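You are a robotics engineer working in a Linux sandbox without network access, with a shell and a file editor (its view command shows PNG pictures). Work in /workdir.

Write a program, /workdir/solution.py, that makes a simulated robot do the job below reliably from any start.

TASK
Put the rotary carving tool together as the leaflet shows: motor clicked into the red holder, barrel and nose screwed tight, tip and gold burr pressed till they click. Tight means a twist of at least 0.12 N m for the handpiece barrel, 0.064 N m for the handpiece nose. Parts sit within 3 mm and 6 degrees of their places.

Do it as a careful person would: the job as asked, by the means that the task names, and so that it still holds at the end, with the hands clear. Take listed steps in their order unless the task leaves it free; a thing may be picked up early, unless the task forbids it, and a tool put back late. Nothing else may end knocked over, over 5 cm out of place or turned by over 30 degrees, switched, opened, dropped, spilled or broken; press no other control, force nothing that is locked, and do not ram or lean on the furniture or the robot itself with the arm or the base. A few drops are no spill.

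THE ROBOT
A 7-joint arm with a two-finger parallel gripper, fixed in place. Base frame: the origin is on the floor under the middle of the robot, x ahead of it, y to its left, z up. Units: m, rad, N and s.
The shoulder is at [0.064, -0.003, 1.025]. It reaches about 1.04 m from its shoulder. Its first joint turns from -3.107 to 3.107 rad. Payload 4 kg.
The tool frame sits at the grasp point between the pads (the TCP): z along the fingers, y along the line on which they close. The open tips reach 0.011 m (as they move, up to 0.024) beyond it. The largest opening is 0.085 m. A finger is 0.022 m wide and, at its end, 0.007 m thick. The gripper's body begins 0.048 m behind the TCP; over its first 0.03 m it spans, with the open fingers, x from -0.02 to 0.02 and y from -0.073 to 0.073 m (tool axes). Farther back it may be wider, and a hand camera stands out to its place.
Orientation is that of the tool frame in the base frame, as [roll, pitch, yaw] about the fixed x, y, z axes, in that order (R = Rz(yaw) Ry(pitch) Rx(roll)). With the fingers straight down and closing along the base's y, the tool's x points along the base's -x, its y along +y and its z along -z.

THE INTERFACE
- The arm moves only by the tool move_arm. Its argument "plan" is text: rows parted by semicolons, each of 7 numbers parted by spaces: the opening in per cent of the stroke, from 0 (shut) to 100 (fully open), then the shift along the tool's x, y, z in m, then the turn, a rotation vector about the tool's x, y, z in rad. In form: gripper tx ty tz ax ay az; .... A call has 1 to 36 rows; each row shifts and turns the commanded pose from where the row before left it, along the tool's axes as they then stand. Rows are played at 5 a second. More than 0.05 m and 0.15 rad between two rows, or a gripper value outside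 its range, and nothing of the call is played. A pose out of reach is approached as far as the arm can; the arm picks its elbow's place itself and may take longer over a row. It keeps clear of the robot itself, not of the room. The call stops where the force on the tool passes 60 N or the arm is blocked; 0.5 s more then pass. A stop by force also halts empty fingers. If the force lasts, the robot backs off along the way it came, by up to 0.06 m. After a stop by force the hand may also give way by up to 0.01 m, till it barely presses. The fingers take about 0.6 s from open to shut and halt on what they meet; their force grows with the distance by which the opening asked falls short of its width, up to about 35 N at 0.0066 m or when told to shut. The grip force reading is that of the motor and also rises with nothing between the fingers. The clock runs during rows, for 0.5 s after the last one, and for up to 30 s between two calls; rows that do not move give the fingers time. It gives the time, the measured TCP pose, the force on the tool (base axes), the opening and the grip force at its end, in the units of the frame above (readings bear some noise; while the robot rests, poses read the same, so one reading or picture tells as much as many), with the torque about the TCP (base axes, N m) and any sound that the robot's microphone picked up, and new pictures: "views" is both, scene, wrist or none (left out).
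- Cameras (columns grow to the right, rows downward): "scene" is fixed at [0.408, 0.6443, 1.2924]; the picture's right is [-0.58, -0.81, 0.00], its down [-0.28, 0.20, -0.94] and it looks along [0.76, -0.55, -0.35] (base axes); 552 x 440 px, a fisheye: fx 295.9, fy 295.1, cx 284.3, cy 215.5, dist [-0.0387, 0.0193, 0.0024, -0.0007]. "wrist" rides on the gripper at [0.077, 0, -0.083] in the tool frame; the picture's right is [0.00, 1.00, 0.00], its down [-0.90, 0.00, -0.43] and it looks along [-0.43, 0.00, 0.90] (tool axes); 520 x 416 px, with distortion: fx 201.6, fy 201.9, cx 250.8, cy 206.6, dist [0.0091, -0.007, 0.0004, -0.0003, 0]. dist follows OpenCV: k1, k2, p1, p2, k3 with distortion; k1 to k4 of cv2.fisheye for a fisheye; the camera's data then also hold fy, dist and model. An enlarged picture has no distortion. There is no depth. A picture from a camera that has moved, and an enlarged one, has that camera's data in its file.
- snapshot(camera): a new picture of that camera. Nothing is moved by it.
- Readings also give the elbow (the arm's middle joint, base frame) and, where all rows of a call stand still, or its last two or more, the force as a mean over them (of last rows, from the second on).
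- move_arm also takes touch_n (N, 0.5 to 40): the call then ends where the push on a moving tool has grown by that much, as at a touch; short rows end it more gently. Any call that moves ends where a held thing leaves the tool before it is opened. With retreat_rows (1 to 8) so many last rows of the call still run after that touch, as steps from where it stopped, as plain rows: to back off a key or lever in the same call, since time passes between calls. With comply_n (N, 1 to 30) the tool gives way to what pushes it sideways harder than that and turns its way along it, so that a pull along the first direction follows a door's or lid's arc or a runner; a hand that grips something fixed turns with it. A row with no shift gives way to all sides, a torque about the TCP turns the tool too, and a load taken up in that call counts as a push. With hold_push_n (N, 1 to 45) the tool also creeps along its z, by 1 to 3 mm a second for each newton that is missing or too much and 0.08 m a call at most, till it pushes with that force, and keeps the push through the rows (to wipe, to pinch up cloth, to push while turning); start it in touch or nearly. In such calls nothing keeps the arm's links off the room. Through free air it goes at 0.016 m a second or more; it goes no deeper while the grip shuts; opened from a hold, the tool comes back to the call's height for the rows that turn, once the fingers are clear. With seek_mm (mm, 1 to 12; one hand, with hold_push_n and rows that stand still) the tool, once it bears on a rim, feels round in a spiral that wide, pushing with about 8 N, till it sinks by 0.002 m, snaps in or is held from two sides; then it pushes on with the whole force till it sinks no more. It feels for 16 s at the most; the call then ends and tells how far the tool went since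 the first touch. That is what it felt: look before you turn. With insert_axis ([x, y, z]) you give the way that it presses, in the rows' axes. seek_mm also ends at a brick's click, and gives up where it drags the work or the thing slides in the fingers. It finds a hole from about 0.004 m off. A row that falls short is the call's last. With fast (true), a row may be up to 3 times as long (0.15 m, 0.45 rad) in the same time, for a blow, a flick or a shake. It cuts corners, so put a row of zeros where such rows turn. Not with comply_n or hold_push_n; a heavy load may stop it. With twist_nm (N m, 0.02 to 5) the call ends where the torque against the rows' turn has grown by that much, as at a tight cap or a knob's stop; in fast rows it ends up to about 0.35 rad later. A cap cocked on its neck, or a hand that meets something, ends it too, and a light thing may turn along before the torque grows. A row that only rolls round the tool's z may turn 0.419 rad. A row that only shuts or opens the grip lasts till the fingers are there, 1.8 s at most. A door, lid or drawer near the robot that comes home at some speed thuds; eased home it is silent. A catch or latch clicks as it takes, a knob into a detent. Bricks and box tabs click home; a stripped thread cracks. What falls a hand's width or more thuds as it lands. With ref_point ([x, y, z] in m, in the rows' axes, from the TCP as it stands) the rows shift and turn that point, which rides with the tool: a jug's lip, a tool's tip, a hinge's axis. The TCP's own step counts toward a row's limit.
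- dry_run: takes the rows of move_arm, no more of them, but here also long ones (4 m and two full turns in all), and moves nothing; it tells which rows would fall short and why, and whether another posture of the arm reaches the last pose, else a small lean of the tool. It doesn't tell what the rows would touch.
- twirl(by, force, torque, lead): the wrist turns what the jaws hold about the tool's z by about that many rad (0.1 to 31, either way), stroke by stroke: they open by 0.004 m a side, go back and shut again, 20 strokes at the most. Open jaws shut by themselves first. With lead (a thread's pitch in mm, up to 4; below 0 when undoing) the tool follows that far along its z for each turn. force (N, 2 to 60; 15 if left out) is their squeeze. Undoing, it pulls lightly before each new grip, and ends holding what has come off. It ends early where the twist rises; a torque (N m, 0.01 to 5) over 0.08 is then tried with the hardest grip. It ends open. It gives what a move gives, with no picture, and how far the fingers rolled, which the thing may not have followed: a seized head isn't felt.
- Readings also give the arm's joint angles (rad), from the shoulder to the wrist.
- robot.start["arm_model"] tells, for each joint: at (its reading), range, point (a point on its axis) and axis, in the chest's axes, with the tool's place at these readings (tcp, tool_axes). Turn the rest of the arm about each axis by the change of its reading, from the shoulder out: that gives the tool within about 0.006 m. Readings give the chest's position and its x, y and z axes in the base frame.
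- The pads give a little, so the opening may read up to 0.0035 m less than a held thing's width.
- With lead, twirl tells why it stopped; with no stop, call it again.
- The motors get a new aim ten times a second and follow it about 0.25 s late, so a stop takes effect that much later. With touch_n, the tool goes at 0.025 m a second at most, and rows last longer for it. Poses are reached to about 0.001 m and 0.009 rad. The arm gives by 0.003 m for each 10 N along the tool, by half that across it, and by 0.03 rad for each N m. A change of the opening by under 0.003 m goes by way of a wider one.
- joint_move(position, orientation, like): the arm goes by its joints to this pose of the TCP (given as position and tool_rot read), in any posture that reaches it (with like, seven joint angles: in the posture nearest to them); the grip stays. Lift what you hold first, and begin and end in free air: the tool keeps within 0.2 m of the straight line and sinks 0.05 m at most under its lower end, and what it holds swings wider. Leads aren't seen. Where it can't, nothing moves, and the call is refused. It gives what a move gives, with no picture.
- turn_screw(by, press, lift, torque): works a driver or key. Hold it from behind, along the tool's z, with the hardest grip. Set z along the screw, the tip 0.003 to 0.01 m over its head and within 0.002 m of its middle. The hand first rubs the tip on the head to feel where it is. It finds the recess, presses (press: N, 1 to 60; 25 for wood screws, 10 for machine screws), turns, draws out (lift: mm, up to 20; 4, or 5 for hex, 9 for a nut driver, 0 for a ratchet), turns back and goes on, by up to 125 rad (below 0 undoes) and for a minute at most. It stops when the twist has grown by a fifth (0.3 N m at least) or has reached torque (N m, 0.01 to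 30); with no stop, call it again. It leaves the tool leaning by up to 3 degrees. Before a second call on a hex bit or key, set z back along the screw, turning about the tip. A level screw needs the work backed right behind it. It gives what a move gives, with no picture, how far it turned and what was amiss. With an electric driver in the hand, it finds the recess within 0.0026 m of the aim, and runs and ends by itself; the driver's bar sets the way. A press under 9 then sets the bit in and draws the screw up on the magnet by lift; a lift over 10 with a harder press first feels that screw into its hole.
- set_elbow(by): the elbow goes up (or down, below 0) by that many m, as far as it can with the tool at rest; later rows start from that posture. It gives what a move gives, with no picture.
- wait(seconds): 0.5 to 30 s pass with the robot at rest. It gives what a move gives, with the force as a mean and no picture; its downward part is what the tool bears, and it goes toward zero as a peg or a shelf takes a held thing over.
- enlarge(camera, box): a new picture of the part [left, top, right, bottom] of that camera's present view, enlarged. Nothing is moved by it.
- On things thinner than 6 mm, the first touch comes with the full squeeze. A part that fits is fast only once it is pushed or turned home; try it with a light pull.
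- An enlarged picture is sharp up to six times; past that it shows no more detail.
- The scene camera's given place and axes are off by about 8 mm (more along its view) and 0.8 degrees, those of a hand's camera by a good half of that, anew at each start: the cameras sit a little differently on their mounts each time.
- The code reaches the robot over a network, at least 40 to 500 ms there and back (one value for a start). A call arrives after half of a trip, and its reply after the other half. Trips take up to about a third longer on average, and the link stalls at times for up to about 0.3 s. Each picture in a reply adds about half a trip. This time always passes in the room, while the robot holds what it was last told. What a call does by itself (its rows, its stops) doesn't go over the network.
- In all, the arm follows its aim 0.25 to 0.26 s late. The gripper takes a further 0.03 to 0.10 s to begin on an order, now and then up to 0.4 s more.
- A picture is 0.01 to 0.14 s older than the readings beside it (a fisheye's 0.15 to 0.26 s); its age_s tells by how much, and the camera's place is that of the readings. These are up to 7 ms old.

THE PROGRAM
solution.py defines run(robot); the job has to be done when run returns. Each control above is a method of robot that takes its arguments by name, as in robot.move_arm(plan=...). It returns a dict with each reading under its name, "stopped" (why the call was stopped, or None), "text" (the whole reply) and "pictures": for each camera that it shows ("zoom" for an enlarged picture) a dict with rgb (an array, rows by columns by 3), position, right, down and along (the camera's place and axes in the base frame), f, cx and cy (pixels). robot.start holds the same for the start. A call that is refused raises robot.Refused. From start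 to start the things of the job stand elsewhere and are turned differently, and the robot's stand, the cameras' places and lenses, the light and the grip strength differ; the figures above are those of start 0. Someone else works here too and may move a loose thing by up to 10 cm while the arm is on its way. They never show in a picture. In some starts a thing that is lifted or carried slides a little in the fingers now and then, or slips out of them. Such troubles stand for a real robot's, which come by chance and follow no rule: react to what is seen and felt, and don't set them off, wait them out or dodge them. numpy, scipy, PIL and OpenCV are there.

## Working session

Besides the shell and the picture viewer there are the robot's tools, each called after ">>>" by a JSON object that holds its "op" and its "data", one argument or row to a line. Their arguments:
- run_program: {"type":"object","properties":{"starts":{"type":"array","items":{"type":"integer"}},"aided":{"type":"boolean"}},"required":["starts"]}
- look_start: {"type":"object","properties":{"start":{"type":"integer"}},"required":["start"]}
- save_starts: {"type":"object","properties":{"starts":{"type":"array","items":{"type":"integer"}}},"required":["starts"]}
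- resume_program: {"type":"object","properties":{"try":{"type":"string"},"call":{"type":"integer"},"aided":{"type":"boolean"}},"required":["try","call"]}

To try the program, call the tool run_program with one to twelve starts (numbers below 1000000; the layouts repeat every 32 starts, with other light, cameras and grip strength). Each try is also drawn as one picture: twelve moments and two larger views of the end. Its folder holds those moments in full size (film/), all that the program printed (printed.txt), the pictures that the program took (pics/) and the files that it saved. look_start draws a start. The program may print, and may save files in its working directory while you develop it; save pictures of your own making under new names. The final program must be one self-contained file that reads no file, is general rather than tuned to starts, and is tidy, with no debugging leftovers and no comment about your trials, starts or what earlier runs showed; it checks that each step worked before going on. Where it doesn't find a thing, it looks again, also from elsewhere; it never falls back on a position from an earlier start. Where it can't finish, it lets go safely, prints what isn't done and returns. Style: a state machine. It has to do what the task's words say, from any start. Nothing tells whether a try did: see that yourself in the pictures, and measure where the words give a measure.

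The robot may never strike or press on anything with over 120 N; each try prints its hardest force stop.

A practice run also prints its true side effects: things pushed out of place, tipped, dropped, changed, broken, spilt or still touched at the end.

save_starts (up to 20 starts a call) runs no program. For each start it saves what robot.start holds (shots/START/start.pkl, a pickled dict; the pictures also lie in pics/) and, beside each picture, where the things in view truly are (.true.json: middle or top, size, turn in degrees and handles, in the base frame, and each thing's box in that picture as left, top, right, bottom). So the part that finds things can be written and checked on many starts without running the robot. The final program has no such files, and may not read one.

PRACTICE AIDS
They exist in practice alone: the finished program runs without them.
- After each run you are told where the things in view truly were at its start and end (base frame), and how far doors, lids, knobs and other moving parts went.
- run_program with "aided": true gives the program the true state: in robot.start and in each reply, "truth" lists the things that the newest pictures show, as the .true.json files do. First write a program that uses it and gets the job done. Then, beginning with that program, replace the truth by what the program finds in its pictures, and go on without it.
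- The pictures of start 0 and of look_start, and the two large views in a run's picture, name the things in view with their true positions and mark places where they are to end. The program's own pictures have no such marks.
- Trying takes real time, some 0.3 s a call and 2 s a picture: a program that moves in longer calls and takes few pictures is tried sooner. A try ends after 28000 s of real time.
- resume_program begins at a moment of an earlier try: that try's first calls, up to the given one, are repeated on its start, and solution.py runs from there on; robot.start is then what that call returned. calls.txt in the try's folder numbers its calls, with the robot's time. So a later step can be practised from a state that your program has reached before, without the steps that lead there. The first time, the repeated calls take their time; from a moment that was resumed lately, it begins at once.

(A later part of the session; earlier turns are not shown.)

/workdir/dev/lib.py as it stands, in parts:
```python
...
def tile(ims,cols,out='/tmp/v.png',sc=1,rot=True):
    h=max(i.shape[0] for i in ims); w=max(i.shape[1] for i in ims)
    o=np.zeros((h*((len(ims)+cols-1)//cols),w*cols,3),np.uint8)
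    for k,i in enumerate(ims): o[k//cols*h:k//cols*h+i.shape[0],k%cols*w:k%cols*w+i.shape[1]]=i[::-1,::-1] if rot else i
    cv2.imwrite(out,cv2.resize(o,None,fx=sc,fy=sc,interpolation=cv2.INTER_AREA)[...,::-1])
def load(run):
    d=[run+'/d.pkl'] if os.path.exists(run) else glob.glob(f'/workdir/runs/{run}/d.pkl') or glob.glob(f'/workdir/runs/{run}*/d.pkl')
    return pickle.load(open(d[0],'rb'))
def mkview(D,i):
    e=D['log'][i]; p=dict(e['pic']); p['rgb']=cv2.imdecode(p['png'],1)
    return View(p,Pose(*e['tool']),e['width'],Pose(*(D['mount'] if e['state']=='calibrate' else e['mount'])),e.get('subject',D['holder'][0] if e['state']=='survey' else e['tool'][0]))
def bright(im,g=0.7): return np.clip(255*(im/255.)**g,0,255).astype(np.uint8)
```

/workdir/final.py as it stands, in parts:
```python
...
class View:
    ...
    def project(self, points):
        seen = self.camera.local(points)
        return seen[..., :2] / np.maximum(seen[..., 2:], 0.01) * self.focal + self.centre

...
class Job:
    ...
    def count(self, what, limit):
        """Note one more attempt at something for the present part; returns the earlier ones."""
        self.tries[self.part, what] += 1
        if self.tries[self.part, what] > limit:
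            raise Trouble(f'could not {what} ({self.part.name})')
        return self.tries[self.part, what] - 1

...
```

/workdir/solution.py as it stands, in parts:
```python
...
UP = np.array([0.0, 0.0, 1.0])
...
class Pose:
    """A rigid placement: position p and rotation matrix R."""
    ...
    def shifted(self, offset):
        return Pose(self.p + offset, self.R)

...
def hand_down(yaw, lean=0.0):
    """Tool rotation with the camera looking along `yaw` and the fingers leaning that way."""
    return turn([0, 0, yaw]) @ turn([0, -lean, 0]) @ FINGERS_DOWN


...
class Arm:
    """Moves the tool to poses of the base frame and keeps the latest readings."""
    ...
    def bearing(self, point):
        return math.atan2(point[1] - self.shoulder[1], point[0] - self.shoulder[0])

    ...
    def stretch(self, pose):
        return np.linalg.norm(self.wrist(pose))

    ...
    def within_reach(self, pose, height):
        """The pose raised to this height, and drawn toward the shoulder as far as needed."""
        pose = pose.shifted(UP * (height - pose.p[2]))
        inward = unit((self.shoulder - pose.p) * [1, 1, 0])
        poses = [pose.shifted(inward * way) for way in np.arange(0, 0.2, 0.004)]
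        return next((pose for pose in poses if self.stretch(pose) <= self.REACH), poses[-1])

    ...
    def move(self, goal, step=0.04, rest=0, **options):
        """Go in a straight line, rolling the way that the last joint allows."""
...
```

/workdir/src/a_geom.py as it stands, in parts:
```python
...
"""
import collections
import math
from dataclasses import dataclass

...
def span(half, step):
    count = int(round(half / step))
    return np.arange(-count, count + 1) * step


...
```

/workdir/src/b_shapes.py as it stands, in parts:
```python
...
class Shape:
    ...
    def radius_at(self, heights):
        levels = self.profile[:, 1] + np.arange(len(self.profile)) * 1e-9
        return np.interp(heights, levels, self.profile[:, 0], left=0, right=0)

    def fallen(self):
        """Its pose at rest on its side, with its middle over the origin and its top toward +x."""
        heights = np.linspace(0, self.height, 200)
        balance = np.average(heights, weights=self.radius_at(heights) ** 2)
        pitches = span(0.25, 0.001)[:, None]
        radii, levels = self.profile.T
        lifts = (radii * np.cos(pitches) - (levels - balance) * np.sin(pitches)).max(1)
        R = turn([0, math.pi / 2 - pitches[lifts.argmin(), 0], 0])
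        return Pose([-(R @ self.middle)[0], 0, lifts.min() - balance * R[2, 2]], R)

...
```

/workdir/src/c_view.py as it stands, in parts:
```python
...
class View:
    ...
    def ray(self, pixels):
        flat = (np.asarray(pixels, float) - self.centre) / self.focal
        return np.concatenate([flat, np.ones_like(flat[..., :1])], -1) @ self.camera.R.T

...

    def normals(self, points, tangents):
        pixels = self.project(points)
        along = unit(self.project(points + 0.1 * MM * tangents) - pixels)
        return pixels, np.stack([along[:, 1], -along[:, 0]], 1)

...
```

>>> {"op": "run_program", "data": {
  "starts": [0,1,2,3,4,5,6,7],
  "aided": true
}}

```text
start 0: the program ran to its end; ended at 733 s after 306 calls; force stops 0; side effects: none; picture: runs/030_start0/film.png
truly, at the start (base frame, m): drive coupling middle [0.508, 0.068, 0.75], turned 66.0 degrees; collet spindle middle [0.725, -0.024, 0.789], turned -96.0 degrees; ribbed lock ring middle [0.555, -0.123, 0.755], turned -167.0 degrees; handpiece motor middle [0.629, -0.109, 0.779], turned -70.0 degrees; handpiece barrel middle [0.61, 0.105, 0.764], turned 12.0 degrees; handpiece nose middle [0.604, 0.01, 0.765], turned -7.0 degrees; nose tip middle [0.792, 0.129, 0.745], turned -67.0 degrees
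truly, at the end (base frame, m): drive coupling middle [0.68, 0.08, 0.831], turned 66.0 degrees; collet spindle middle [0.712, 0.02, 0.746], turned -90.0 degrees; ribbed lock ring middle [0.555, -0.123, 0.755], turned -167.0 degrees; handpiece motor middle [0.68, 0.08, 0.792], turned -92.0 degrees; handpiece barrel middle [0.61, 0.105, 0.764], turned 12.0 degrees; handpiece nose middle [0.604, 0.01, 0.765], turned -7.0 degrees; nose tip middle [0.792, 0.129, 0.745], turned -67.0 degrees; gold ball burr middle [0.716, -0.104, 0.77], turned -96.0 degrees; blue taper burr middle [0.72, -0.064, 0.771], turned -96.0 degrees; burr block middle [0.72, -0.064, 0.75], turned -96.0 degrees; carving tool leaflet middle [0.995, 0.074, 0.873], turned -90.0 degrees
Stopped: could not find the part (spindle). Not done: spindle, barrel, lock ring, nose, tip, gold burr
 |motor * pre. |coupling *. |spindle gra DROP LOST sur sur sur sur sur sur sur sur sur sur sur cpu 1718

start 1: the program ran to its end; ended at 793 s after 292 calls; force stops 0; side effects: none; picture: runs/030_start1/film.png
truly, at the start (base frame, m): drive coupling middle [0.543, -0.144, 0.75], turned 156.0 degrees; collet spindle middle [0.736, -0.046, 0.789], turned -113.0 degrees; ribbed lock ring middle [0.6, -0.11, 0.755], turned -43.0 degrees; handpiece motor middle [0.462, -0.207, 0.779], turned -156.0 degrees; handpiece barrel middle [0.696, 0.131, 0.764], turned 115.0 degrees; handpiece nose middle [0.653, 0.187, 0.765], turned -5.0 degrees; nose tip middle [0.568, 0.034, 0.745], turned 0.0 degrees; gold ball burr middle [0.704, -0.12, 0.77], turned -113.0 degrees
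truly, at the end (base frame, m): drive coupling middle [0.63, -0.02, 0.831], turned 154.0 degrees; collet spindle middle [0.701, -0.05, 0.761], turned -75.0 degrees; ribbed lock ring middle [0.6, -0.11, 0.755], turned -43.0 degrees; handpiece motor middle [0.63, -0.02, 0.792], turned -152.0 degrees; handpiece barrel middle [0.696, 0.131, 0.764], turned 115.0 degrees; handpiece nose middle [0.653, 0.187, 0.765], turned -5.0 degrees; nose tip middle [0.568, 0.034, 0.745], turned 0.0 degrees; gold ball burr middle [0.704, -0.119, 0.77], turned -113.0 degrees; blue taper burr middle [0.72, -0.083, 0.771], turned -113.0 degrees; burr block middle [0.72, -0.083, 0.75], turned -113.0 degrees; carving tool leaflet middle [0.927, -0.036, 0.873], turned -87.0 degrees
Stopped: could not find the part (spindle). Not done: spindle, barrel, lock ring, nose, tip, gold burr
 |motor * pre. |coupling *. |spindle gra DROP LOST sur sur sur sur sur sur sur |spindle~ sur sur sur sur cpu 1449

start 2: the program ran to its end; ended at 730 s after 296 calls; force stops 0; side effects: none; picture: runs/030_start2/film.png
truly, at the start (base frame, m): drive coupling middle [0.603, 0.026, 0.75], turned 62.0 degrees; collet spindle middle [0.724, -0.132, 0.789], turned -66.0 degrees; ribbed lock ring middle [0.666, 0.015, 0.755], turned 79.0 degrees; handpiece motor middle [0.516, -0.175, 0.779], turned 11.0 degrees; handpiece barrel middle [0.672, 0.104, 0.764], turned -62.0 degrees; handpiece nose middle [0.549, -0.013, 0.765], turned 8.0 degrees; nose tip middle [0.44, -0.041, 0.745], turned 163.0 degrees; gold ball burr middle [0.757, -0.206, 0.77], turned -66.0 degrees; blue taper burr middle [0.741, -0.169, 0.771], turned -66.0 degrees; burr block middle [0.741, -0.169, 0.75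], turned -66.0 degrees
truly, at the end (base frame, m): drive coupling middle [0.63, -0.07, 0.831], turned 77.0 degrees; collet spindle middle [0.698, -0.157, 0.761], turned -46.0 degrees; ribbed lock ring middle [0.666, 0.015, 0.755], turned 79.0 degrees; handpiece motor middle [0.63, -0.07, 0.792], turned 28.0 degrees; handpiece barrel middle [0.672, 0.104, 0.764], turned -62.0 degrees; handpiece nose middle [0.549, -0.013, 0.765], turned 8.0 degrees; nose tip middle [0.44, -0.041, 0.745], turned 163.0 degrees; gold ball burr middle [0.757, -0.205, 0.77], turned -66.0 degrees; blue taper burr middle [0.74, -0.169, 0.771], turned -66.0 degrees; burr block middle [0.74, -0.169, 0.75], turned -66.0 degrees; carving tool leaflet middle [0.945, -0.065, 0.873], turned -95.0 degrees
Stopped: could not find the part (spindle). Not done: spindle, barrel, lock ring, nose, tip, gold burr
 |motor * pre. |coupling *. |spindle gra DROP LOST sur sur |spindle~ sur sur sur |spindle~ sur sur sur sur |spindle~ sur sur cpu 1554

start 3: the program ran to its end; ended at 802 s after 374 calls; force stops 0; side effects: none; picture: runs/030_start3/film.png
truly, at the start (base frame, m): drive coupling middle [0.445, -0.002, 0.75], turned -25.0 degrees; collet spindle middle [0.679, -0.068, 0.789], turned -84.0 degrees; ribbed lock ring middle [0.691, -0.006, 0.755], turned 124.0 degrees; handpiece motor middle [0.458, 0.21, 0.779], turned 153.0 degrees; handpiece barrel middle [0.63, 0.187, 0.764], turned 167.0 degrees; handpiece nose middle [0.491, -0.016, 0.765], turned -53.0 degrees; nose tip middle [0.453, -0.132, 0.745], turned 30.0 degrees; gold ball burr middle [0.686, -0.148, 0.77], turned -84.0 degrees
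truly, at the end (base frame, m): collet spindle middle [0.58, 0.03, 0.871], turned -85.0 degrees; ribbed lock ring middle [0.426, 0.094, 0.754], turned 179.0 degrees; handpiece motor middle [0.58, 0.03, 0.792], turned 148.0 degrees; handpiece barrel middle [0.58, 0.03, 0.838], turned 172.0 degrees; handpiece nose middle [0.491, -0.016, 0.765], turned -53.0 degrees; nose tip middle [0.453, -0.132, 0.745], turned 30.0 degrees; gold ball burr middle [0.687, -0.148, 0.77], turned -85.0 degrees; blue taper burr middle [0.683, -0.108, 0.771], turned -85.0 degrees; carving tool leaflet middle [0.849, 0.021, 0.873], turned -89.0 degrees; burr block middle [0.683, -0.108, 0.75], turned -85.0 degrees
Stopped: could not set the part down (lock ring). Not done: lock ring, nose, tip, gold burr
 |motor * pre. |coupling *. |spindle *. |barrel * scr. |lock ring gra DROP LOST sur |lock ring~ sur |lock ring~ sur |lock ring~ gra car set  |lock ring~ gra car set  |lock ring~ gra car set  |lock ring~ gra car set  |lock ring~ gra car set cpu 273

start 4: the program ran to its end; ended at 764 s after 297 calls; force stops 0; side effects: none; picture: runs/030_start4/film.png
truly, at the start (base frame, m): drive coupling middle [0.514, 0.125, 0.75], turned 133.0 degrees; collet spindle middle [0.584, -0.027, 0.789], turned -118.0 degrees; ribbed lock ring middle [0.409, -0.088, 0.755], turned -44.0 degrees; handpiece motor middle [0.57, 0.173, 0.779], turned -111.0 degrees; handpiece barrel middle [0.521, 0.04, 0.764], turned 177.0 degrees; handpiece nose middle [0.687, 0.141, 0.765], turned 4.0 degrees; nose tip middle [0.39, 0.06, 0.745], turned 109.0 degrees; burr block middle [0.565, -0.063, 0.75], turned -118.0 degrees; black plug middle [0.65, -0.39, 0.747], turned -90.0 degrees
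truly, at the end (base frame, m): drive coupling middle [0.58, 0.08, 0.831], turned 134.0 degrees; collet spindle middle [0.61, 0.018, 0.752], turned -121.0 degrees; ribbed lock ring middle [0.409, -0.088, 0.755], turned -44.0 degrees; handpiece motor middle [0.58, 0.08, 0.792], turned -92.0 degrees; handpiece barrel middle [0.521, 0.04, 0.764], turned 177.0 degrees; handpiece nose middle [0.687, 0.141, 0.765], turned 4.0 degrees; nose tip middle [0.39, 0.06, 0.745], turned 109.0 degrees; gold ball burr middle [0.546, -0.098, 0.77], turned -118.0 degrees; blue taper burr middle [0.564, -0.063, 0.771], turned -118.0 degrees; burr block middle [0.564, -0.063, 0.75], turned -118.0 degrees; carving tool leaflet middle [0.909, 0.07, 0.873], turned -87.0 degrees
Stopped: could not find the part (spindle). Not done: spindle, barrel, lock ring, nose, tip, gold burr
 |motor * pre. |coupling *. |spindle gra DROP LOST sur sur sur sur |spindle~ sur sur sur sur sur sur sur cpu 1611

start 5: the program ran to its end; ended at 804 s after 335 calls; force stops 0; side effects: none; picture: runs/030_start5/film.png
truly, at the start (base frame, m): drive coupling middle [0.561, -0.023, 0.75], turned -9.0 degrees; collet spindle middle [0.688, -0.115, 0.789], turned -110.0 degrees; ribbed lock ring middle [0.524, 0.018, 0.755], turned 157.0 degrees; handpiece motor middle [0.499, 0.066, 0.779], turned 93.0 degrees; handpiece barrel middle [0.612, 0.06, 0.764], turned -91.0 degrees; handpiece nose middle [0.485, 0.128, 0.765], turned -124.0 degrees; nose tip middle [0.767, 0.045, 0.745], turned 54.0 degrees; gold ball burr middle [0.66, -0.19, 0.77], turned -110.0 degrees
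truly, at the end (base frame, m): collet spindle middle [0.63, -0.02, 0.871], turned -113.0 degrees; ribbed lock ring middle [0.63, -0.02, 0.839], turned 156.0 degrees; handpiece motor middle [0.63, -0.02, 0.792], turned 88.0 degrees; handpiece barrel middle [0.63, -0.02, 0.838], turned -85.0 degrees; handpiece nose middle [0.63, -0.02, 0.879], turned -110.0 degrees; nose tip middle [0.63, -0.02, 0.905], turned 53.0 degrees; gold ball burr middle [0.63, -0.02, 0.915], turned -111.0 degrees; blue taper burr middle [0.673, -0.153, 0.771], turned -111.0 degrees; burr block middle [0.673, -0.153, 0.75], turned -111.0 degrees; carving tool leaflet middle [0.914, -0.009, 0.873], turned -97.0 degrees
The carving tool is put together.
 |motor gra DROP LOST sur |motor * pre. |coupling *. |spindle *. |barrel * scr. |lock ring *. |nose gra DROP LOST sur |nose * scr. |tip * pre. |gold burr * pre. fin cpu 136

start 6: the program ran to its end; ended at 557 s after 294 calls; force stops 0; side effects: none; picture: runs/030_start6/film.png
truly, at the start (base frame, m): drive coupling middle [0.56, 0.02, 0.75], turned 99.0 degrees; collet spindle middle [0.693, -0.062, 0.789], turned -119.0 degrees; ribbed lock ring middle [0.507, 0.073, 0.755], turned 85.0 degrees; handpiece motor middle [0.469, 0.19, 0.779], turned 156.0 degrees; handpiece barrel middle [0.561, -0.03, 0.764], turned 56.0 degrees; handpiece nose middle [0.56, 0.101, 0.765], turned -64.0 degrees; nose tip middle [0.629, 0.132, 0.745], turned -45.0 degrees; black plug middle [0.7, -0.44, 0.747], turned -90.0 degrees; burr block middle [0.673, -0.097, 0.75], turned -119.0 degrees; blue plug middle [0.786, -0.31, 0.747], turned -90.0 degrees
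truly, at the end (base frame, m): drive coupling middle [0.63, 0.03, 0.831], turned 99.0 degrees; collet spindle middle [0.467, -0.021, 0.746], turned -33.0 degrees; ribbed lock ring middle [0.507, 0.073, 0.755], turned 85.0 degrees; handpiece motor middle [0.63, 0.03, 0.792], turned 151.0 degrees; handpiece barrel middle [0.561, -0.03, 0.764], turned 56.0 degrees; handpiece nose middle [0.56, 0.101, 0.765], turned -64.0 degrees; nose tip middle [0.629, 0.132, 0.745], turned -45.0 degrees; gold ball burr middle [0.654, -0.133, 0.77], turned -119.0 degrees; blue taper burr middle [0.673, -0.097, 0.771], turned -119.0 degrees; carving tool leaflet middle [0.868, 0.008, 0.873], turned -91.0 degrees; burr block middle [0.673, -0.097, 0.75], turned -119.0 degrees
Stopped: could not set the part down (spindle). Not done: spindle, barrel, lock ring, nose, tip, gold burr
 |motor gra DROP LOST sur |motor * pre. |coupling *. |spindle gra DROP LOST sur |spindle~ gra car set  |spindle~ gra car set  |spindle~ gra car set  |spindle~ gra car set  |spindle~ gra car set cpu 270

start 7: the program ran to its end; ended at 748 s after 321 calls; force stops 0; side effects: hp barrel on the floor; picture: runs/030_start7/film.png
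truly, at the start (base frame, m): drive coupling middle [0.601, 0.001, 0.75], turned 12.0 degrees; collet spindle middle [0.787, -0.017, 0.789], turned -90.0 degrees; ribbed lock ring middle [0.586, 0.075, 0.755], turned -82.0 degrees; handpiece motor middle [0.77, 0.17, 0.779], turned 130.0 degrees; handpiece barrel middle [0.559, 0.284, 0.764], turned 136.0 degrees; handpiece nose middle [0.709, 0.18, 0.765], turned -50.0 degrees; nose tip middle [0.639, 0.098, 0.745], turned -68.0 degrees; gold ball burr middle [0.787, -0.097, 0.77], turned -90.0 degrees; blue taper burr middle [0.787, -0.057, 0.771], turned -90.0 degrees; burr block middle [0.787, -0.057, 0.75], turned -90.0 degrees
truly, at the end (base frame, m): drive coupling middle [0.73, 0.08, 0.831], turned 13.0 degrees; collet spindle middle [0.73, 0.08, 0.871], turned -90.0 degrees; ribbed lock ring middle [0.586, 0.075, 0.755], turned -82.0 degrees; handpiece motor middle [0.73, 0.08, 0.792], turned 148.0 degrees; handpiece nose middle [0.709, 0.18, 0.765], turned -50.0 degrees; nose tip middle [0.639, 0.098, 0.745], turned -68.0 degrees; gold ball burr middle [0.787, -0.097, 0.77], turned -90.0 degrees; blue taper burr middle [0.787, -0.057, 0.771], turned -90.0 degrees; burr block middle [0.787, -0.057, 0.75], turned -90.0 degrees; carving tool leaflet middle [1.014, 0.061, 0.873], turned -89.0 degrees
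Stopped: could not find the part (barrel). Not done: barrel, lock ring, nose, tip, gold burr
 |motor * pre. |coupling *. |spindle *. |barrel gra DROP LOST sur sur sur |barrel~ sur sur sur |barrel~ sur sur sur |barrel~ sur sur cpu 1011
```

```bash
cd /workdir && grep -A42 '^RECOVER' runs/030_start3/log.txt | grep -v 'seen [nt]\|seen gold\|leaflet' | cut -c1-230; echo; grep -A22 '^RECOVER spindle' runs/030_start6/log.txt | grep -v 'seen [bntl]\|seen gold\|leaflet'| cut -c1-230;  grep -A4 '^RECOVER spindle' runs/030_start0/log.txt | cut -c1-230
```

```text
RECOVER lock ring t=403 tool [687.5  -7.2 845.8] j [ 0.02  1.12  0.23  0.65 -0.27  1.59 -0.81] elb 1.21 w 0.0390 table 0.7400
SURVEY lock ring t=404 tool [688.5  -6.6 846.1] j [ 0.02  1.12  0.23  0.65 -0.27  1.59 -0.81] elb 1.21 w 0.0427 table 0.7400
      update cpu 63
      seen lock ring [651.1    7.82 753.5 ] LIES [-0.42  0.24] err [-0.52 -0.21 -0.5 ] tilt 90
APPROACH lock ring t=426 tool [ 581.3   29.1 1050.6] j [-0.15  0.47 -0.42  1.29  0.3   1.33  2.25] elb 1.40 w 0.0852 table 0.7400
SURVEY lock ring t=426 tool [ 581.3   29.1 1050.6] j [-0.15  0.47 -0.42  1.29  0.3   1.33  2.25] elb 1.40 w 0.0852 table 0.7400
      update cpu 66
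      seen lock ring [ 556.24 -222.7   753.5 ] LIES [-0.41 -0.39 -0.34 -0.22  0.21] err [ -96.26 -235.7    -0.5 ] tilt 90
APPROACH lock ring t=472 tool [ 580.4   31.6 1049.5] j [ 0.3   0.47  0.52  1.3  -0.36  1.37 -2.01] elb 1.40 w 0.0852 table 0.7400
      fit 42 RING moved(tool) [ 0.19  0.01 -0.  ] tilt [-57.3   -0.06] rel holder [ -13.66 -263.72   13.5 ] score 0.15 | true err [ -86.24 -246.51   -0.5 ] tilt 90 dyaw 20.0
SURVEY lock ring t=508 tool [ 526.9 -221.1  867.4] j [-0.02  0.74  0.73  1.54 -0.55  1.07 -2.25] elb 1.33 w 0.0435 table 0.7400
      update cpu 54
      seen lock ring [623.81  19.75 753.5 ] LIES [-0.28 -0.26 -0.24] err [-0.76  1.29 -0.5 ] tilt 90
APPROACH lock ring t=527 tool [ 580.6   29.6 1049.4] j [ 0.03  0.55 -0.2   1.13  0.25  1.51  1.32] elb 1.38 w 0.0851 table 0.7400
      fit 45 RING moved(tool) [ 0.23  0.04 -0.04] tilt [ 53.69 -20.02] rel holder [ 44.58 -12.07  13.5 ] score 0.50 | true err [ 0.09  0.09 -0.5 ] tilt 90 dyaw -0.7
GRASP lock ring t=565 tool [653.2   7.6 868.8] j [ 0.05  0.94  0.18  0.95 -0.2   1.41 -0.27] elb 1.27 w 0.0434 table 0.7400 stance [ 9.62 -0.   13.49] lean 0.16
      play 24 {'touch_n': 4} went [  0.7  -1.  -98.9] F [-0.1  -0.21 -0.16] w 0.0434  
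      fit 46 RING moved(tool) [ 0.46 -0.17 -0.07] tilt [ 53.65 -20.13] rel holder [ 44.48 -12.06  13.5 ] score 0.45 | true err [-0.03  0.07 -0.5 ] tilt 90 dyaw -0.8
      fit 47 RING moved(tool) [ 0.4   0.   -0.06] tilt [ 54.05 -19.03] rel holder [ 43.44 -12.82  13.5 ] score 0.45 | true err [-0.97 -0.41 -0.5 ] tilt 90 dyaw 0.4
CARRY lock ring t=576 tool [654.9   6.4 767.3] j [ 0.05  1.06  0.16  1.03 -0.2   1.21 -0.22] elb 1.23 w 0.0269 table 0.7400
      fold False [ 567.69   36.63 1060.  ] axis [ 0.88 -0.45 -0.16] j [ 0.02  0.91  0.17  0.41 -0.19  1.99 -0.32] 
SET_DOWN lock ring t=582 tool [ 649.6    9.9 1059.2] j [ 0.02  0.91  0.17  0.41 -0.19  1.99 -0.32] elb 1.28 w 0.0269 table 0.7400
      play 15 {'hold_push_n': 3} went [  0.3  -0.3 -18.1] F [ 0.11  0.05 -0.13] w 0.0269 foot [-152.83   88.95  -63.66]  
      play 6 {'hold_push_n': 1} went [-0.3 -0.1 -2.1] F [ 0.11 -0.03 -0.12] w 0.0269 foot [-153.13   88.85  -65.76]  
MAKE_ROOM lock ring t=607 tool [426.9  85.7 772.6] j [ 0.22  0.62  0.16  2.12 -0.6   0.46 -1.12] elb 1.37 w 0.0436 table 0.7400
APPROACH lock ring t=607 tool [426.9  85.7 772.6] j [ 0.22  0.62  0.16  2.12 -0.6   0.46 -1.12] elb 1.37 w 0.0436 table 0.7400
      fit 48 RING moved(tool) [ 0.04  0.34 -0.  ] tilt [ -0.38 -57.3 ] rel holder [-148.72   87.19   13.5 ] score 0.48 | true err [ 0.11 -0.08 -0.5 ] tilt 90 dyaw 0.3
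GRASP lock ring t=615 tool [426.8  89.2 867.8] j [ 0.49  0.42  0.35  2.01 -0.21  0.75 -1.59] elb 1.41 w 0.0436 table 0.7400 stance [ 6.   -0.   14.63] lean 0.00
      play 24 {'touch_n': 4} went [ -0.5   1.2 -95.3] F [ 0.11  0.18 -0.15] w 0.0436  
      fit 49 RING moved(tool) [ 0.05  0.26 -0.  ] tilt [ -0.74 -57.3 ] rel holder [-148.69   87.14   13.51] score 0.49 | true err [ 0.04 -0.13 -0.5 ] tilt 90 dyaw -0.1
      fit 50 RING moved(tool) [ 0.21 -0.31 -0.  ] tilt [ -1.05 -57.29] rel holder [-149.17   87.53   13.51] score 0.45 | true err [-0.51  0.26 -0.5 ] tilt 90 dyaw 0.6

RECOVER spindle t=282 tool [692.3 -62.9 875.1] j [-0.08  1.08  0.24  0.63 -0.3   1.61 -2.  ] elb 1.22 w 0.0188 table 0.7402
SURVEY spindle t=284 tool [692.  -62.3 874.1] j [-0.09  1.09  0.24  0.62 -0.3   1.62 -2.  ] elb 1.22 w 0.0228 table 0.7402
      update cpu 149
      seen spindle [726.13 -54.31 748.63] LIES [-0.29 -0.29] err [-0.65  0.34  0.17] tilt 94
APPROACH spindle t=302 tool [ 622.9   36.8 1050.6] j [-0.26  0.63 -0.75  1.12  0.53  1.44  2.23] elb 1.37 w 0.0849 table 0.7402
      fit 33 SPINDLE moved(tool) [ 0.33  0.02 -0.05] tilt [ 25.18 -51.34] rel holder [ 96.79 -84.26   8.44] score 0.49 | true err [-0.49  0.5   0.17] tilt 94 dyaw -20.9
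GRASP spindle t=337 tool [745.  -91.6 868. ] j [-0.24  1.07 -0.53  0.77  0.62  1.33  1.87] elb 1.23 w 0.0226 table 0.7402 stance [ 1.68  0.   21.1 ] lean 0.16
      play 24 {'touch_n': 4} went [  0.5   0.1 -97.4] F [-0.31 -0.04 -0.22] w 0.0226  
      fit 34 SPINDLE moved(tool) [-0.22  0.15  0.04] tilt [ 25.16 -51.35] rel holder [ 97.02 -84.39   8.44] score 0.54 | true err [-0.27  0.36  0.17] tilt 94 dyaw -21.3
      fit 35 SPINDLE moved(tool) [ 0.36  0.07 -0.06] tilt [ 25.22 -51.32] rel holder [ 96.69 -84.75   8.44] score 0.54 | true err [0.44 0.02 0.17] tilt 94 dyaw -20.2
CARRY spindle t=348 tool [745.2 -92.8 767.1] j [-0.24  1.18 -0.48  0.87  0.65  1.14  1.8 ] elb 1.19 w 0.0074 table 0.7402
SET_DOWN spindle t=350 tool [745.1 -92.4 792.2] j [-0.24  1.15 -0.49  0.85  0.64  1.18  1.82] elb 1.20 w 0.0074 table 0.7402
      play 15 {'hold_push_n': 3} went [  0.   -0.1 -19.3] F [ 0.26  0.17 -0.44] w 0.0070 foot [-150.1   -14.38  -78.1 ]  
      play 6 {'hold_push_n': 1} went [ 0.   0.  -2.5] F [ 0.11  0.02 -0.32] w 0.0070 foot [-150.08  -14.34  -80.52]  
MAKE_ROOM spindle t=366 tool [466.1 -24.5 770.6] j [-0.15  0.72 -0.29  1.93  0.56  0.66  0.69] elb 1.34 w 0.0227 table 0.7402
APPROACH spindle t=366 tool [466.1 -24.5 770.6] j [-0.15  0.72 -0.29  1.93  0.56  0.66  0.69] elb 1.34 w 0.0227 table 0.7402
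      fit 36 SPINDLE moved(tool) [ 0.37  0.2  -0.06] tilt [-18.75 -54.02] rel holder [-150.42  -15.16    8.44] score 0.45 | true err [-0.21 -0.2   0.17] tilt 94 dyaw -17.2
RECOVER spindle t=224 tool [725.9 -25.1 867.8] j [ 0.35  0.92  0.68  1.17 -0.44  0.98  2.18] elb 1.28 w 0.0187 table 0.7401
SURVEY spindle t=226 tool [725.4 -25.5 867.7] j [ 0.35  0.92  0.67  1.18 -0.44  0.98  2.18] elb 1.28 w 0.0227 table 0.7401
      update cpu 169
      seen spindle None None [] ([0.712, 0.02, 0.746], 94)
      seen barrel [609.39 104.1  740.1 ] False [0.39 0.39 0.39 0.39 0.  ] err [-0.61 -0.9   0.1 ] tilt 0
```

```bash
cd /workdir && cat > /tmp/x.py <<'E'
def run(robot):
    arm = Arm(robot)
    print([j for j in robot.start['arm_model']['range']])
    for xy in ((0.58, 0.03), (0.73, 0.08)):
        b = arm.bearing(xy)
        for off in (0.2, 0.5, -0.75, 1.0):
            for L in (1.15, 1.57):
                top = Pose([*xy, 1.0], hand_down(b + off, L))
                if arm.stretch(top.shifted(-UP * 0.08)) > arm.REACH: print(xy, off, L, 'far'); continue
                h = arm.within_reach(Pose([*xy, 1.0], hand_down(b + off)), 1.0)
                arm.move(h, rest=2); t0 = arm.reply['t']; j0 = np.array(arm.reply['joint angles'])
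                ok = arm.move(top, rest=2); t1 = arm.reply['t']; s1 = arm.stopped
                ok2 = ok and arm.move(top.shifted(-UP * 0.08), rest=2)
                j = np.array(arm.reply['joint angles']); e = arm.tool.p - top.p + UP * .08; elb = arm.reply['elbow'][2]
                ok3 = arm.move(top) and arm.move(h, rest=2)
                print(xy, off, L, ok, ok2, ok3, 'dt %.1f' % (t1 - t0), j, 'err %.1f' % (np.linalg.norm(e) * 1e3), 'elb %.2f' % elb, 'back', np.array(arm.reply['joint angles']), (s1 or arm.stopped or '')[:90])
E
cat src/[a-h]_*.py > /tmp/f.py; echo "np.set_printoptions(suppress=True, linewidth=200, precision=1)" >> /tmp/f.py; cat /tmp/f.py /tmp/x.py > solution.py
```

```text
(no output)
```

>>> {"op": "run_program", "data": {
  "starts": [3],
  "aided": true
}}

```text
start 3: the program ran to its end; ended at 221 s after 82 calls; force stops 0; side effects: none; picture: runs/031_start3/film.png
truly, at the start (base frame, m): drive coupling middle [0.445, -0.002, 0.75], turned -25.0 degrees; collet spindle middle [0.679, -0.068, 0.789], turned -84.0 degrees; ribbed lock ring middle [0.691, -0.006, 0.755], turned 124.0 degrees; handpiece motor middle [0.458, 0.21, 0.779], turned 153.0 degrees; handpiece barrel middle [0.63, 0.187, 0.764], turned 167.0 degrees; handpiece nose middle [0.491, -0.016, 0.765], turned -53.0 degrees; nose tip middle [0.453, -0.132, 0.745], turned 30.0 degrees; gold ball burr middle [0.686, -0.148, 0.77], turned -84.0 degrees
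truly, at the end (base frame, m): drive coupling middle [0.445, -0.002, 0.75], turned -25.0 degrees; collet spindle middle [0.679, -0.068, 0.789], turned -84.0 degrees; ribbed lock ring middle [0.691, -0.006, 0.755], turned 124.0 degrees; handpiece motor middle [0.458, 0.21, 0.779], turned 153.0 degrees; handpiece barrel middle [0.63, 0.187, 0.764], turned 167.0 degrees; handpiece nose middle [0.491, -0.016, 0.765], turned -53.0 degrees; nose tip middle [0.453, -0.132, 0.745], turned 30.0 degrees; gold ball burr middle [0.686, -0.148, 0.77], turned -84.0 degrees; carving tool leaflet middle [0.849, 0.021, 0.873], turned -89.0 degrees; blue taper burr middle [0.683, -0.108, 0.771], turned -84.0 degrees; burr block middle [0.683, -0.108, 0.75], turned -84.0 degrees
[[-3.05433, 3.05433], [-2.19911, 2.19911], [-3.05433, 3.05433], [0.03491, 2.53073], [-3.05433, 3.05433], [-2.04204, 2.04204], [-3.05433, 3.05433]]
(0.58, 0.03) 0.2 1.15 True True True dt 3.6 [ 0.5  0.8  0.9  2.5 -2.5  1.5 -0.6] err 1.9 elb 1.30 back [ 0.7  0.8  1.2  1.3 -0.7  1.5 -2.4] 
(0.58, 0.03) 0.2 1.57 True True True dt 6.9 [-1.   1.4 -1.5  2.5 -0.2 -1.2 -1.7] err 71.7 elb 1.11 back [-0.5  0.9 -1.3  1.3 -2.3 -1.6 -0.4] 
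(0.58, 0.03) 0.5 1.15 True True True dt 3.6 [-1.2  1.5 -1.5  2.3 -0.7 -0.6 -1.1] err 0.5 elb 1.07 back [ 0.1  0.5  0.1  1.3 -0.   1.3 -2.6] 
(0.58, 0.03) 0.5 1.57 True True True dt 4.9 [-0.8  1.1 -0.4  2.3 -2.1  1.4  0.4] err 3.3 elb 1.20 back [ 0.1  0.5  0.1  1.3 -0.1  1.3 -2.6] 
(0.58, 0.03) -0.75 1.15 True True True dt 3.0 [ 0.2  0.8 -0.5  2.1  1.8  1.5  0.4] err 3.0 elb 1.32 back [-0.4  0.7 -1.   1.3  0.6  1.4  2. ] 
(0.58, 0.03) -0.75 1.57 True True True dt 3.6 [ 0.5  1.1 -0.2  2.1  1.8  1.7  0. ] err 1.1 elb 1.23 back [-0.4  0.7 -0.9  1.3  0.5  1.4  2. ] 
(0.58, 0.03) 1.0 1.15 True True True dt 3.0 [-0.7  0.8 -0.2  1.9 -1.3  1.  -0.5] err 2.0 elb 1.32 back [ 0.2  0.5  0.2  1.3 -0.1  1.3 -2.1] 
(0.58, 0.03) 1.0 1.57 True True True dt 3.7 [-0.8  1.1 -0.3  1.8 -1.4  1.3 -0.3] err 2.3 elb 1.21 back [ 0.1  0.5  0.2  1.3 -0.1  1.3 -2.1] 
(0.73, 0.08) 0.2 1.15 True True True dt 3.8 [-0.7  1.1 -1.1  2.  -0.2 -0.7 -2.1] err 2.0 elb 1.23 back [ 0.2  1.   0.4  0.4 -0.4  1.8 -2.9] 
(0.73, 0.08) 0.2 1.57 True True True dt 4.8 [-0.8  1.8 -1.4  2.   0.4 -0.9 -1.7] err 1.3 elb 0.95 back [-0.   1.1 -0.9  0.4 -2.3 -1.8  0. ] 
(0.73, 0.08) 0.5 1.15 True True True dt 3.2 [-0.7  1.  -0.7  1.8 -2.2  0.4  0. ] err 2.6 elb 1.27 back [-0.   1.1 -0.8  0.4 -2.4 -1.8  0.3] 
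(0.73, 0.08) 0.5 1.57 True True True dt 3.9 [-0.8  1.4 -1.   1.8 -2.1  0.7  0.4] err 1.6 elb 1.10 back [ 0.   1.1 -0.8  0.4 -2.4 -1.8  0.4] 
(0.73, 0.08) -0.75 1.15 True True True dt 3.0 [ 0.4  0.9 -0.1  1.6 -1.4 -1.1 -2.4] err 2.7 elb 1.30 back [ 0.   1.  -0.6  0.4 -2.6 -1.8 -0.9] 
(0.73, 0.08) -0.75 1.57 True True True dt 3.7 [ 0.6  1.1  0.1  1.7 -1.2 -1.4 -2.8] err 2.9 elb 1.21 back [ 0.   1.1 -0.7  0.4 -2.5 -1.8 -0.9] 
(0.73, 0.08) 1.0 1.15 True True True dt 3.1 [-0.8  1.5 -1.5  1.3 -2.6 -0.7  1.1] err 2.5 elb 1.05 back [-0.   1.1 -1.   0.3 -2.3 -1.8  0.8] 
(0.73, 0.08) 1.0 1.57 True True True dt 3.7 [-0.9  1.9 -1.8  1.3 -2.6 -0.7  1.4] err 0.9 elb 0.89 back [-0.   1.1 -1.   0.4 -2.3 -1.8  0.8]
```

```bash
cd /workdir && cat > dev/t19.py <<'E'
exec(open('/workdir/dev/lib.py').read())
ims=[]
for run,name in (('030_start0','collet spindle'),('030_start1','collet spindle'),('030_start2','collet spindle'),('030_start4','collet spindle')):
    D=load(run); ids=[i for i,e in enumerate(D['log']) if e['state']=='survey'][2:4]
    for i in ids:
        v=mkview(D,i); t=D['log'][i]['truth'][name]; print(run,i,t['centre'],t['tilt'],v.size,v.scale,v.grain)
        c=np.rint(v.project(np.array(t['centre']))).astype(int); im=np.pad(bright(v.rgb),((100,100),(100,100),(0,0)))[c[1]:c[1]+200,c[0]:c[0]+200]
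        ims.append(cv2.resize(im,None,fx=1.6,fy=1.6,interpolation=cv2.INTER_CUBIC))
tile(ims,4)
E
python3 dev/t19.py
```

```text
030_start0 26 [0.712, 0.02, 0.746] 94 [1456  771] 0.0006041583103453138 0.5
030_start0 27 [0.712, 0.02, 0.746] 94 [1324  797] 0.0006031606364272485 0.5
030_start1 26 [0.701, -0.05, 0.761] 119 [1456  767] 0.000611185815782828 0.5
030_start1 27 [0.701, -0.05, 0.761] 119 [1456  752] 0.0006106287516541498 0.5
030_start2 25 [0.698, -0.157, 0.761] 119 [1414  758] 0.0006266290906594267 0.5
030_start2 26 [0.698, -0.157, 0.761] 119 [1429  747] 0.0006293582420431913 0.5
030_start4 26 [0.61, 0.018, 0.752] 80 [1456  714] 0.0006098603151053258 0.5
030_start4 27 [0.61, 0.018, 0.752] 80 [1381  772] 0.000612285441989684 0.5
```

View /tmp/v.png

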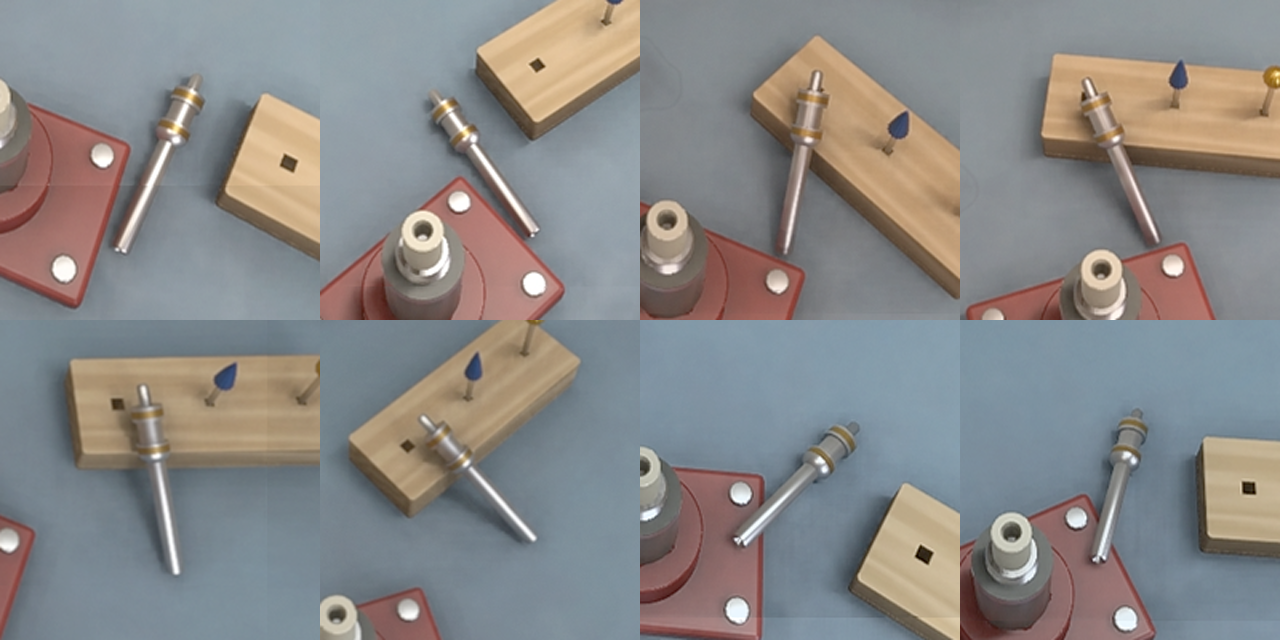

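```bash
cd /workdir && cp -r src /tmp/src_030 && python3 - <<'E'
def sub(f,a,b):
    s=open(f).read(); assert s.count(a)==1,(f,a,s.count(a)); open(f,'w').write(s.replace(a,b))
sub('src/a_geom.py','import collections\n','import collections\nimport copy\n')
sub('src/b_shapes.py','''    def fallen(self):
        """Its pose at rest on its side, with its middle over the origin and its top toward +x."""
        heights = np.linspace(0, self.height, 200)
        balance = np.average(heights, weights=self.radius_at(heights) ** 2)
        pitches = span(0.25, 0.001)[:, None]
''','''    def fallen(self, pitch=None):
        """Its pose on its side, at rest or pitched, with its middle over the origin and its top toward +x."""
        heights = np.linspace(0, self.height, 200)
        balance = np.average(heights, weights=self.radius_at(heights) ** 2)
        pitches = np.c_[span(0.25, 0.001) if pitch is None else [pitch]]
''')
sub('src/c_view.py','''    def normals(self, points, tangents):''','''    def since(self, earlier, level):
        """This view with only those edges that the earlier one did not show; the table is at `level`."""
        rays = self.ray(np.indices(self.size).T)
        points = self.camera.p + rays * (level - self.camera.p[2]) / np.minimum(rays[..., 2:], -0.01)
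        old = cv2.remap(cv2.dilate(earlier.slope, np.ones((5, 5), np.uint8)),
                        earlier.project(points).astype(np.float32), None, cv2.INTER_LINEAR, borderValue=99)
        view = copy.copy(self)
        view.slope, view.maps = self.slope * (self.slope > 1.5 * old), {}
        return view

    def normals(self, points, tangents):''')
E
cat > dev/t20.py <<'E'
exec(open('/workdir/dev/lib.py').read())
ims=[]
for run in sys.argv[1:]:
    D=load(run); ids=[i for i,e in enumerate(D['log']) if e['state']=='survey']
    B=[mkview(D,i) for i in ids[:2]]
    for k in (2,4):
        v=mkview(D,ids[k]); b=min(B,key=lambda b:np.linalg.norm(b.camera.p-v.camera.p)); t0=time.time()
        n=v.since(b,D['holder'][0][2]); print(time.time()-t0,np.linalg.norm(b.camera.p-v.camera.p))
        im=(bright(v.rgb)*.6).astype(np.uint8); im[n.slope>max(3,4*v.grain)]=(255,255,0); ims.append(im)
tile(ims,2,sc=.5)
E
python3 dev/t20.py 030_start0 030_start3 029_start28
```

```text
0.32962489128112793 0.0012117331882623926
0.2332906723022461 0.017797064323745195
0.26040053367614746 0.0014636822490608846
0.2032325267791748 0.055898800432306106
0.32181215286254883 0.0013792618271069928
0.22239065170288086 0.0007833233301085419
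```

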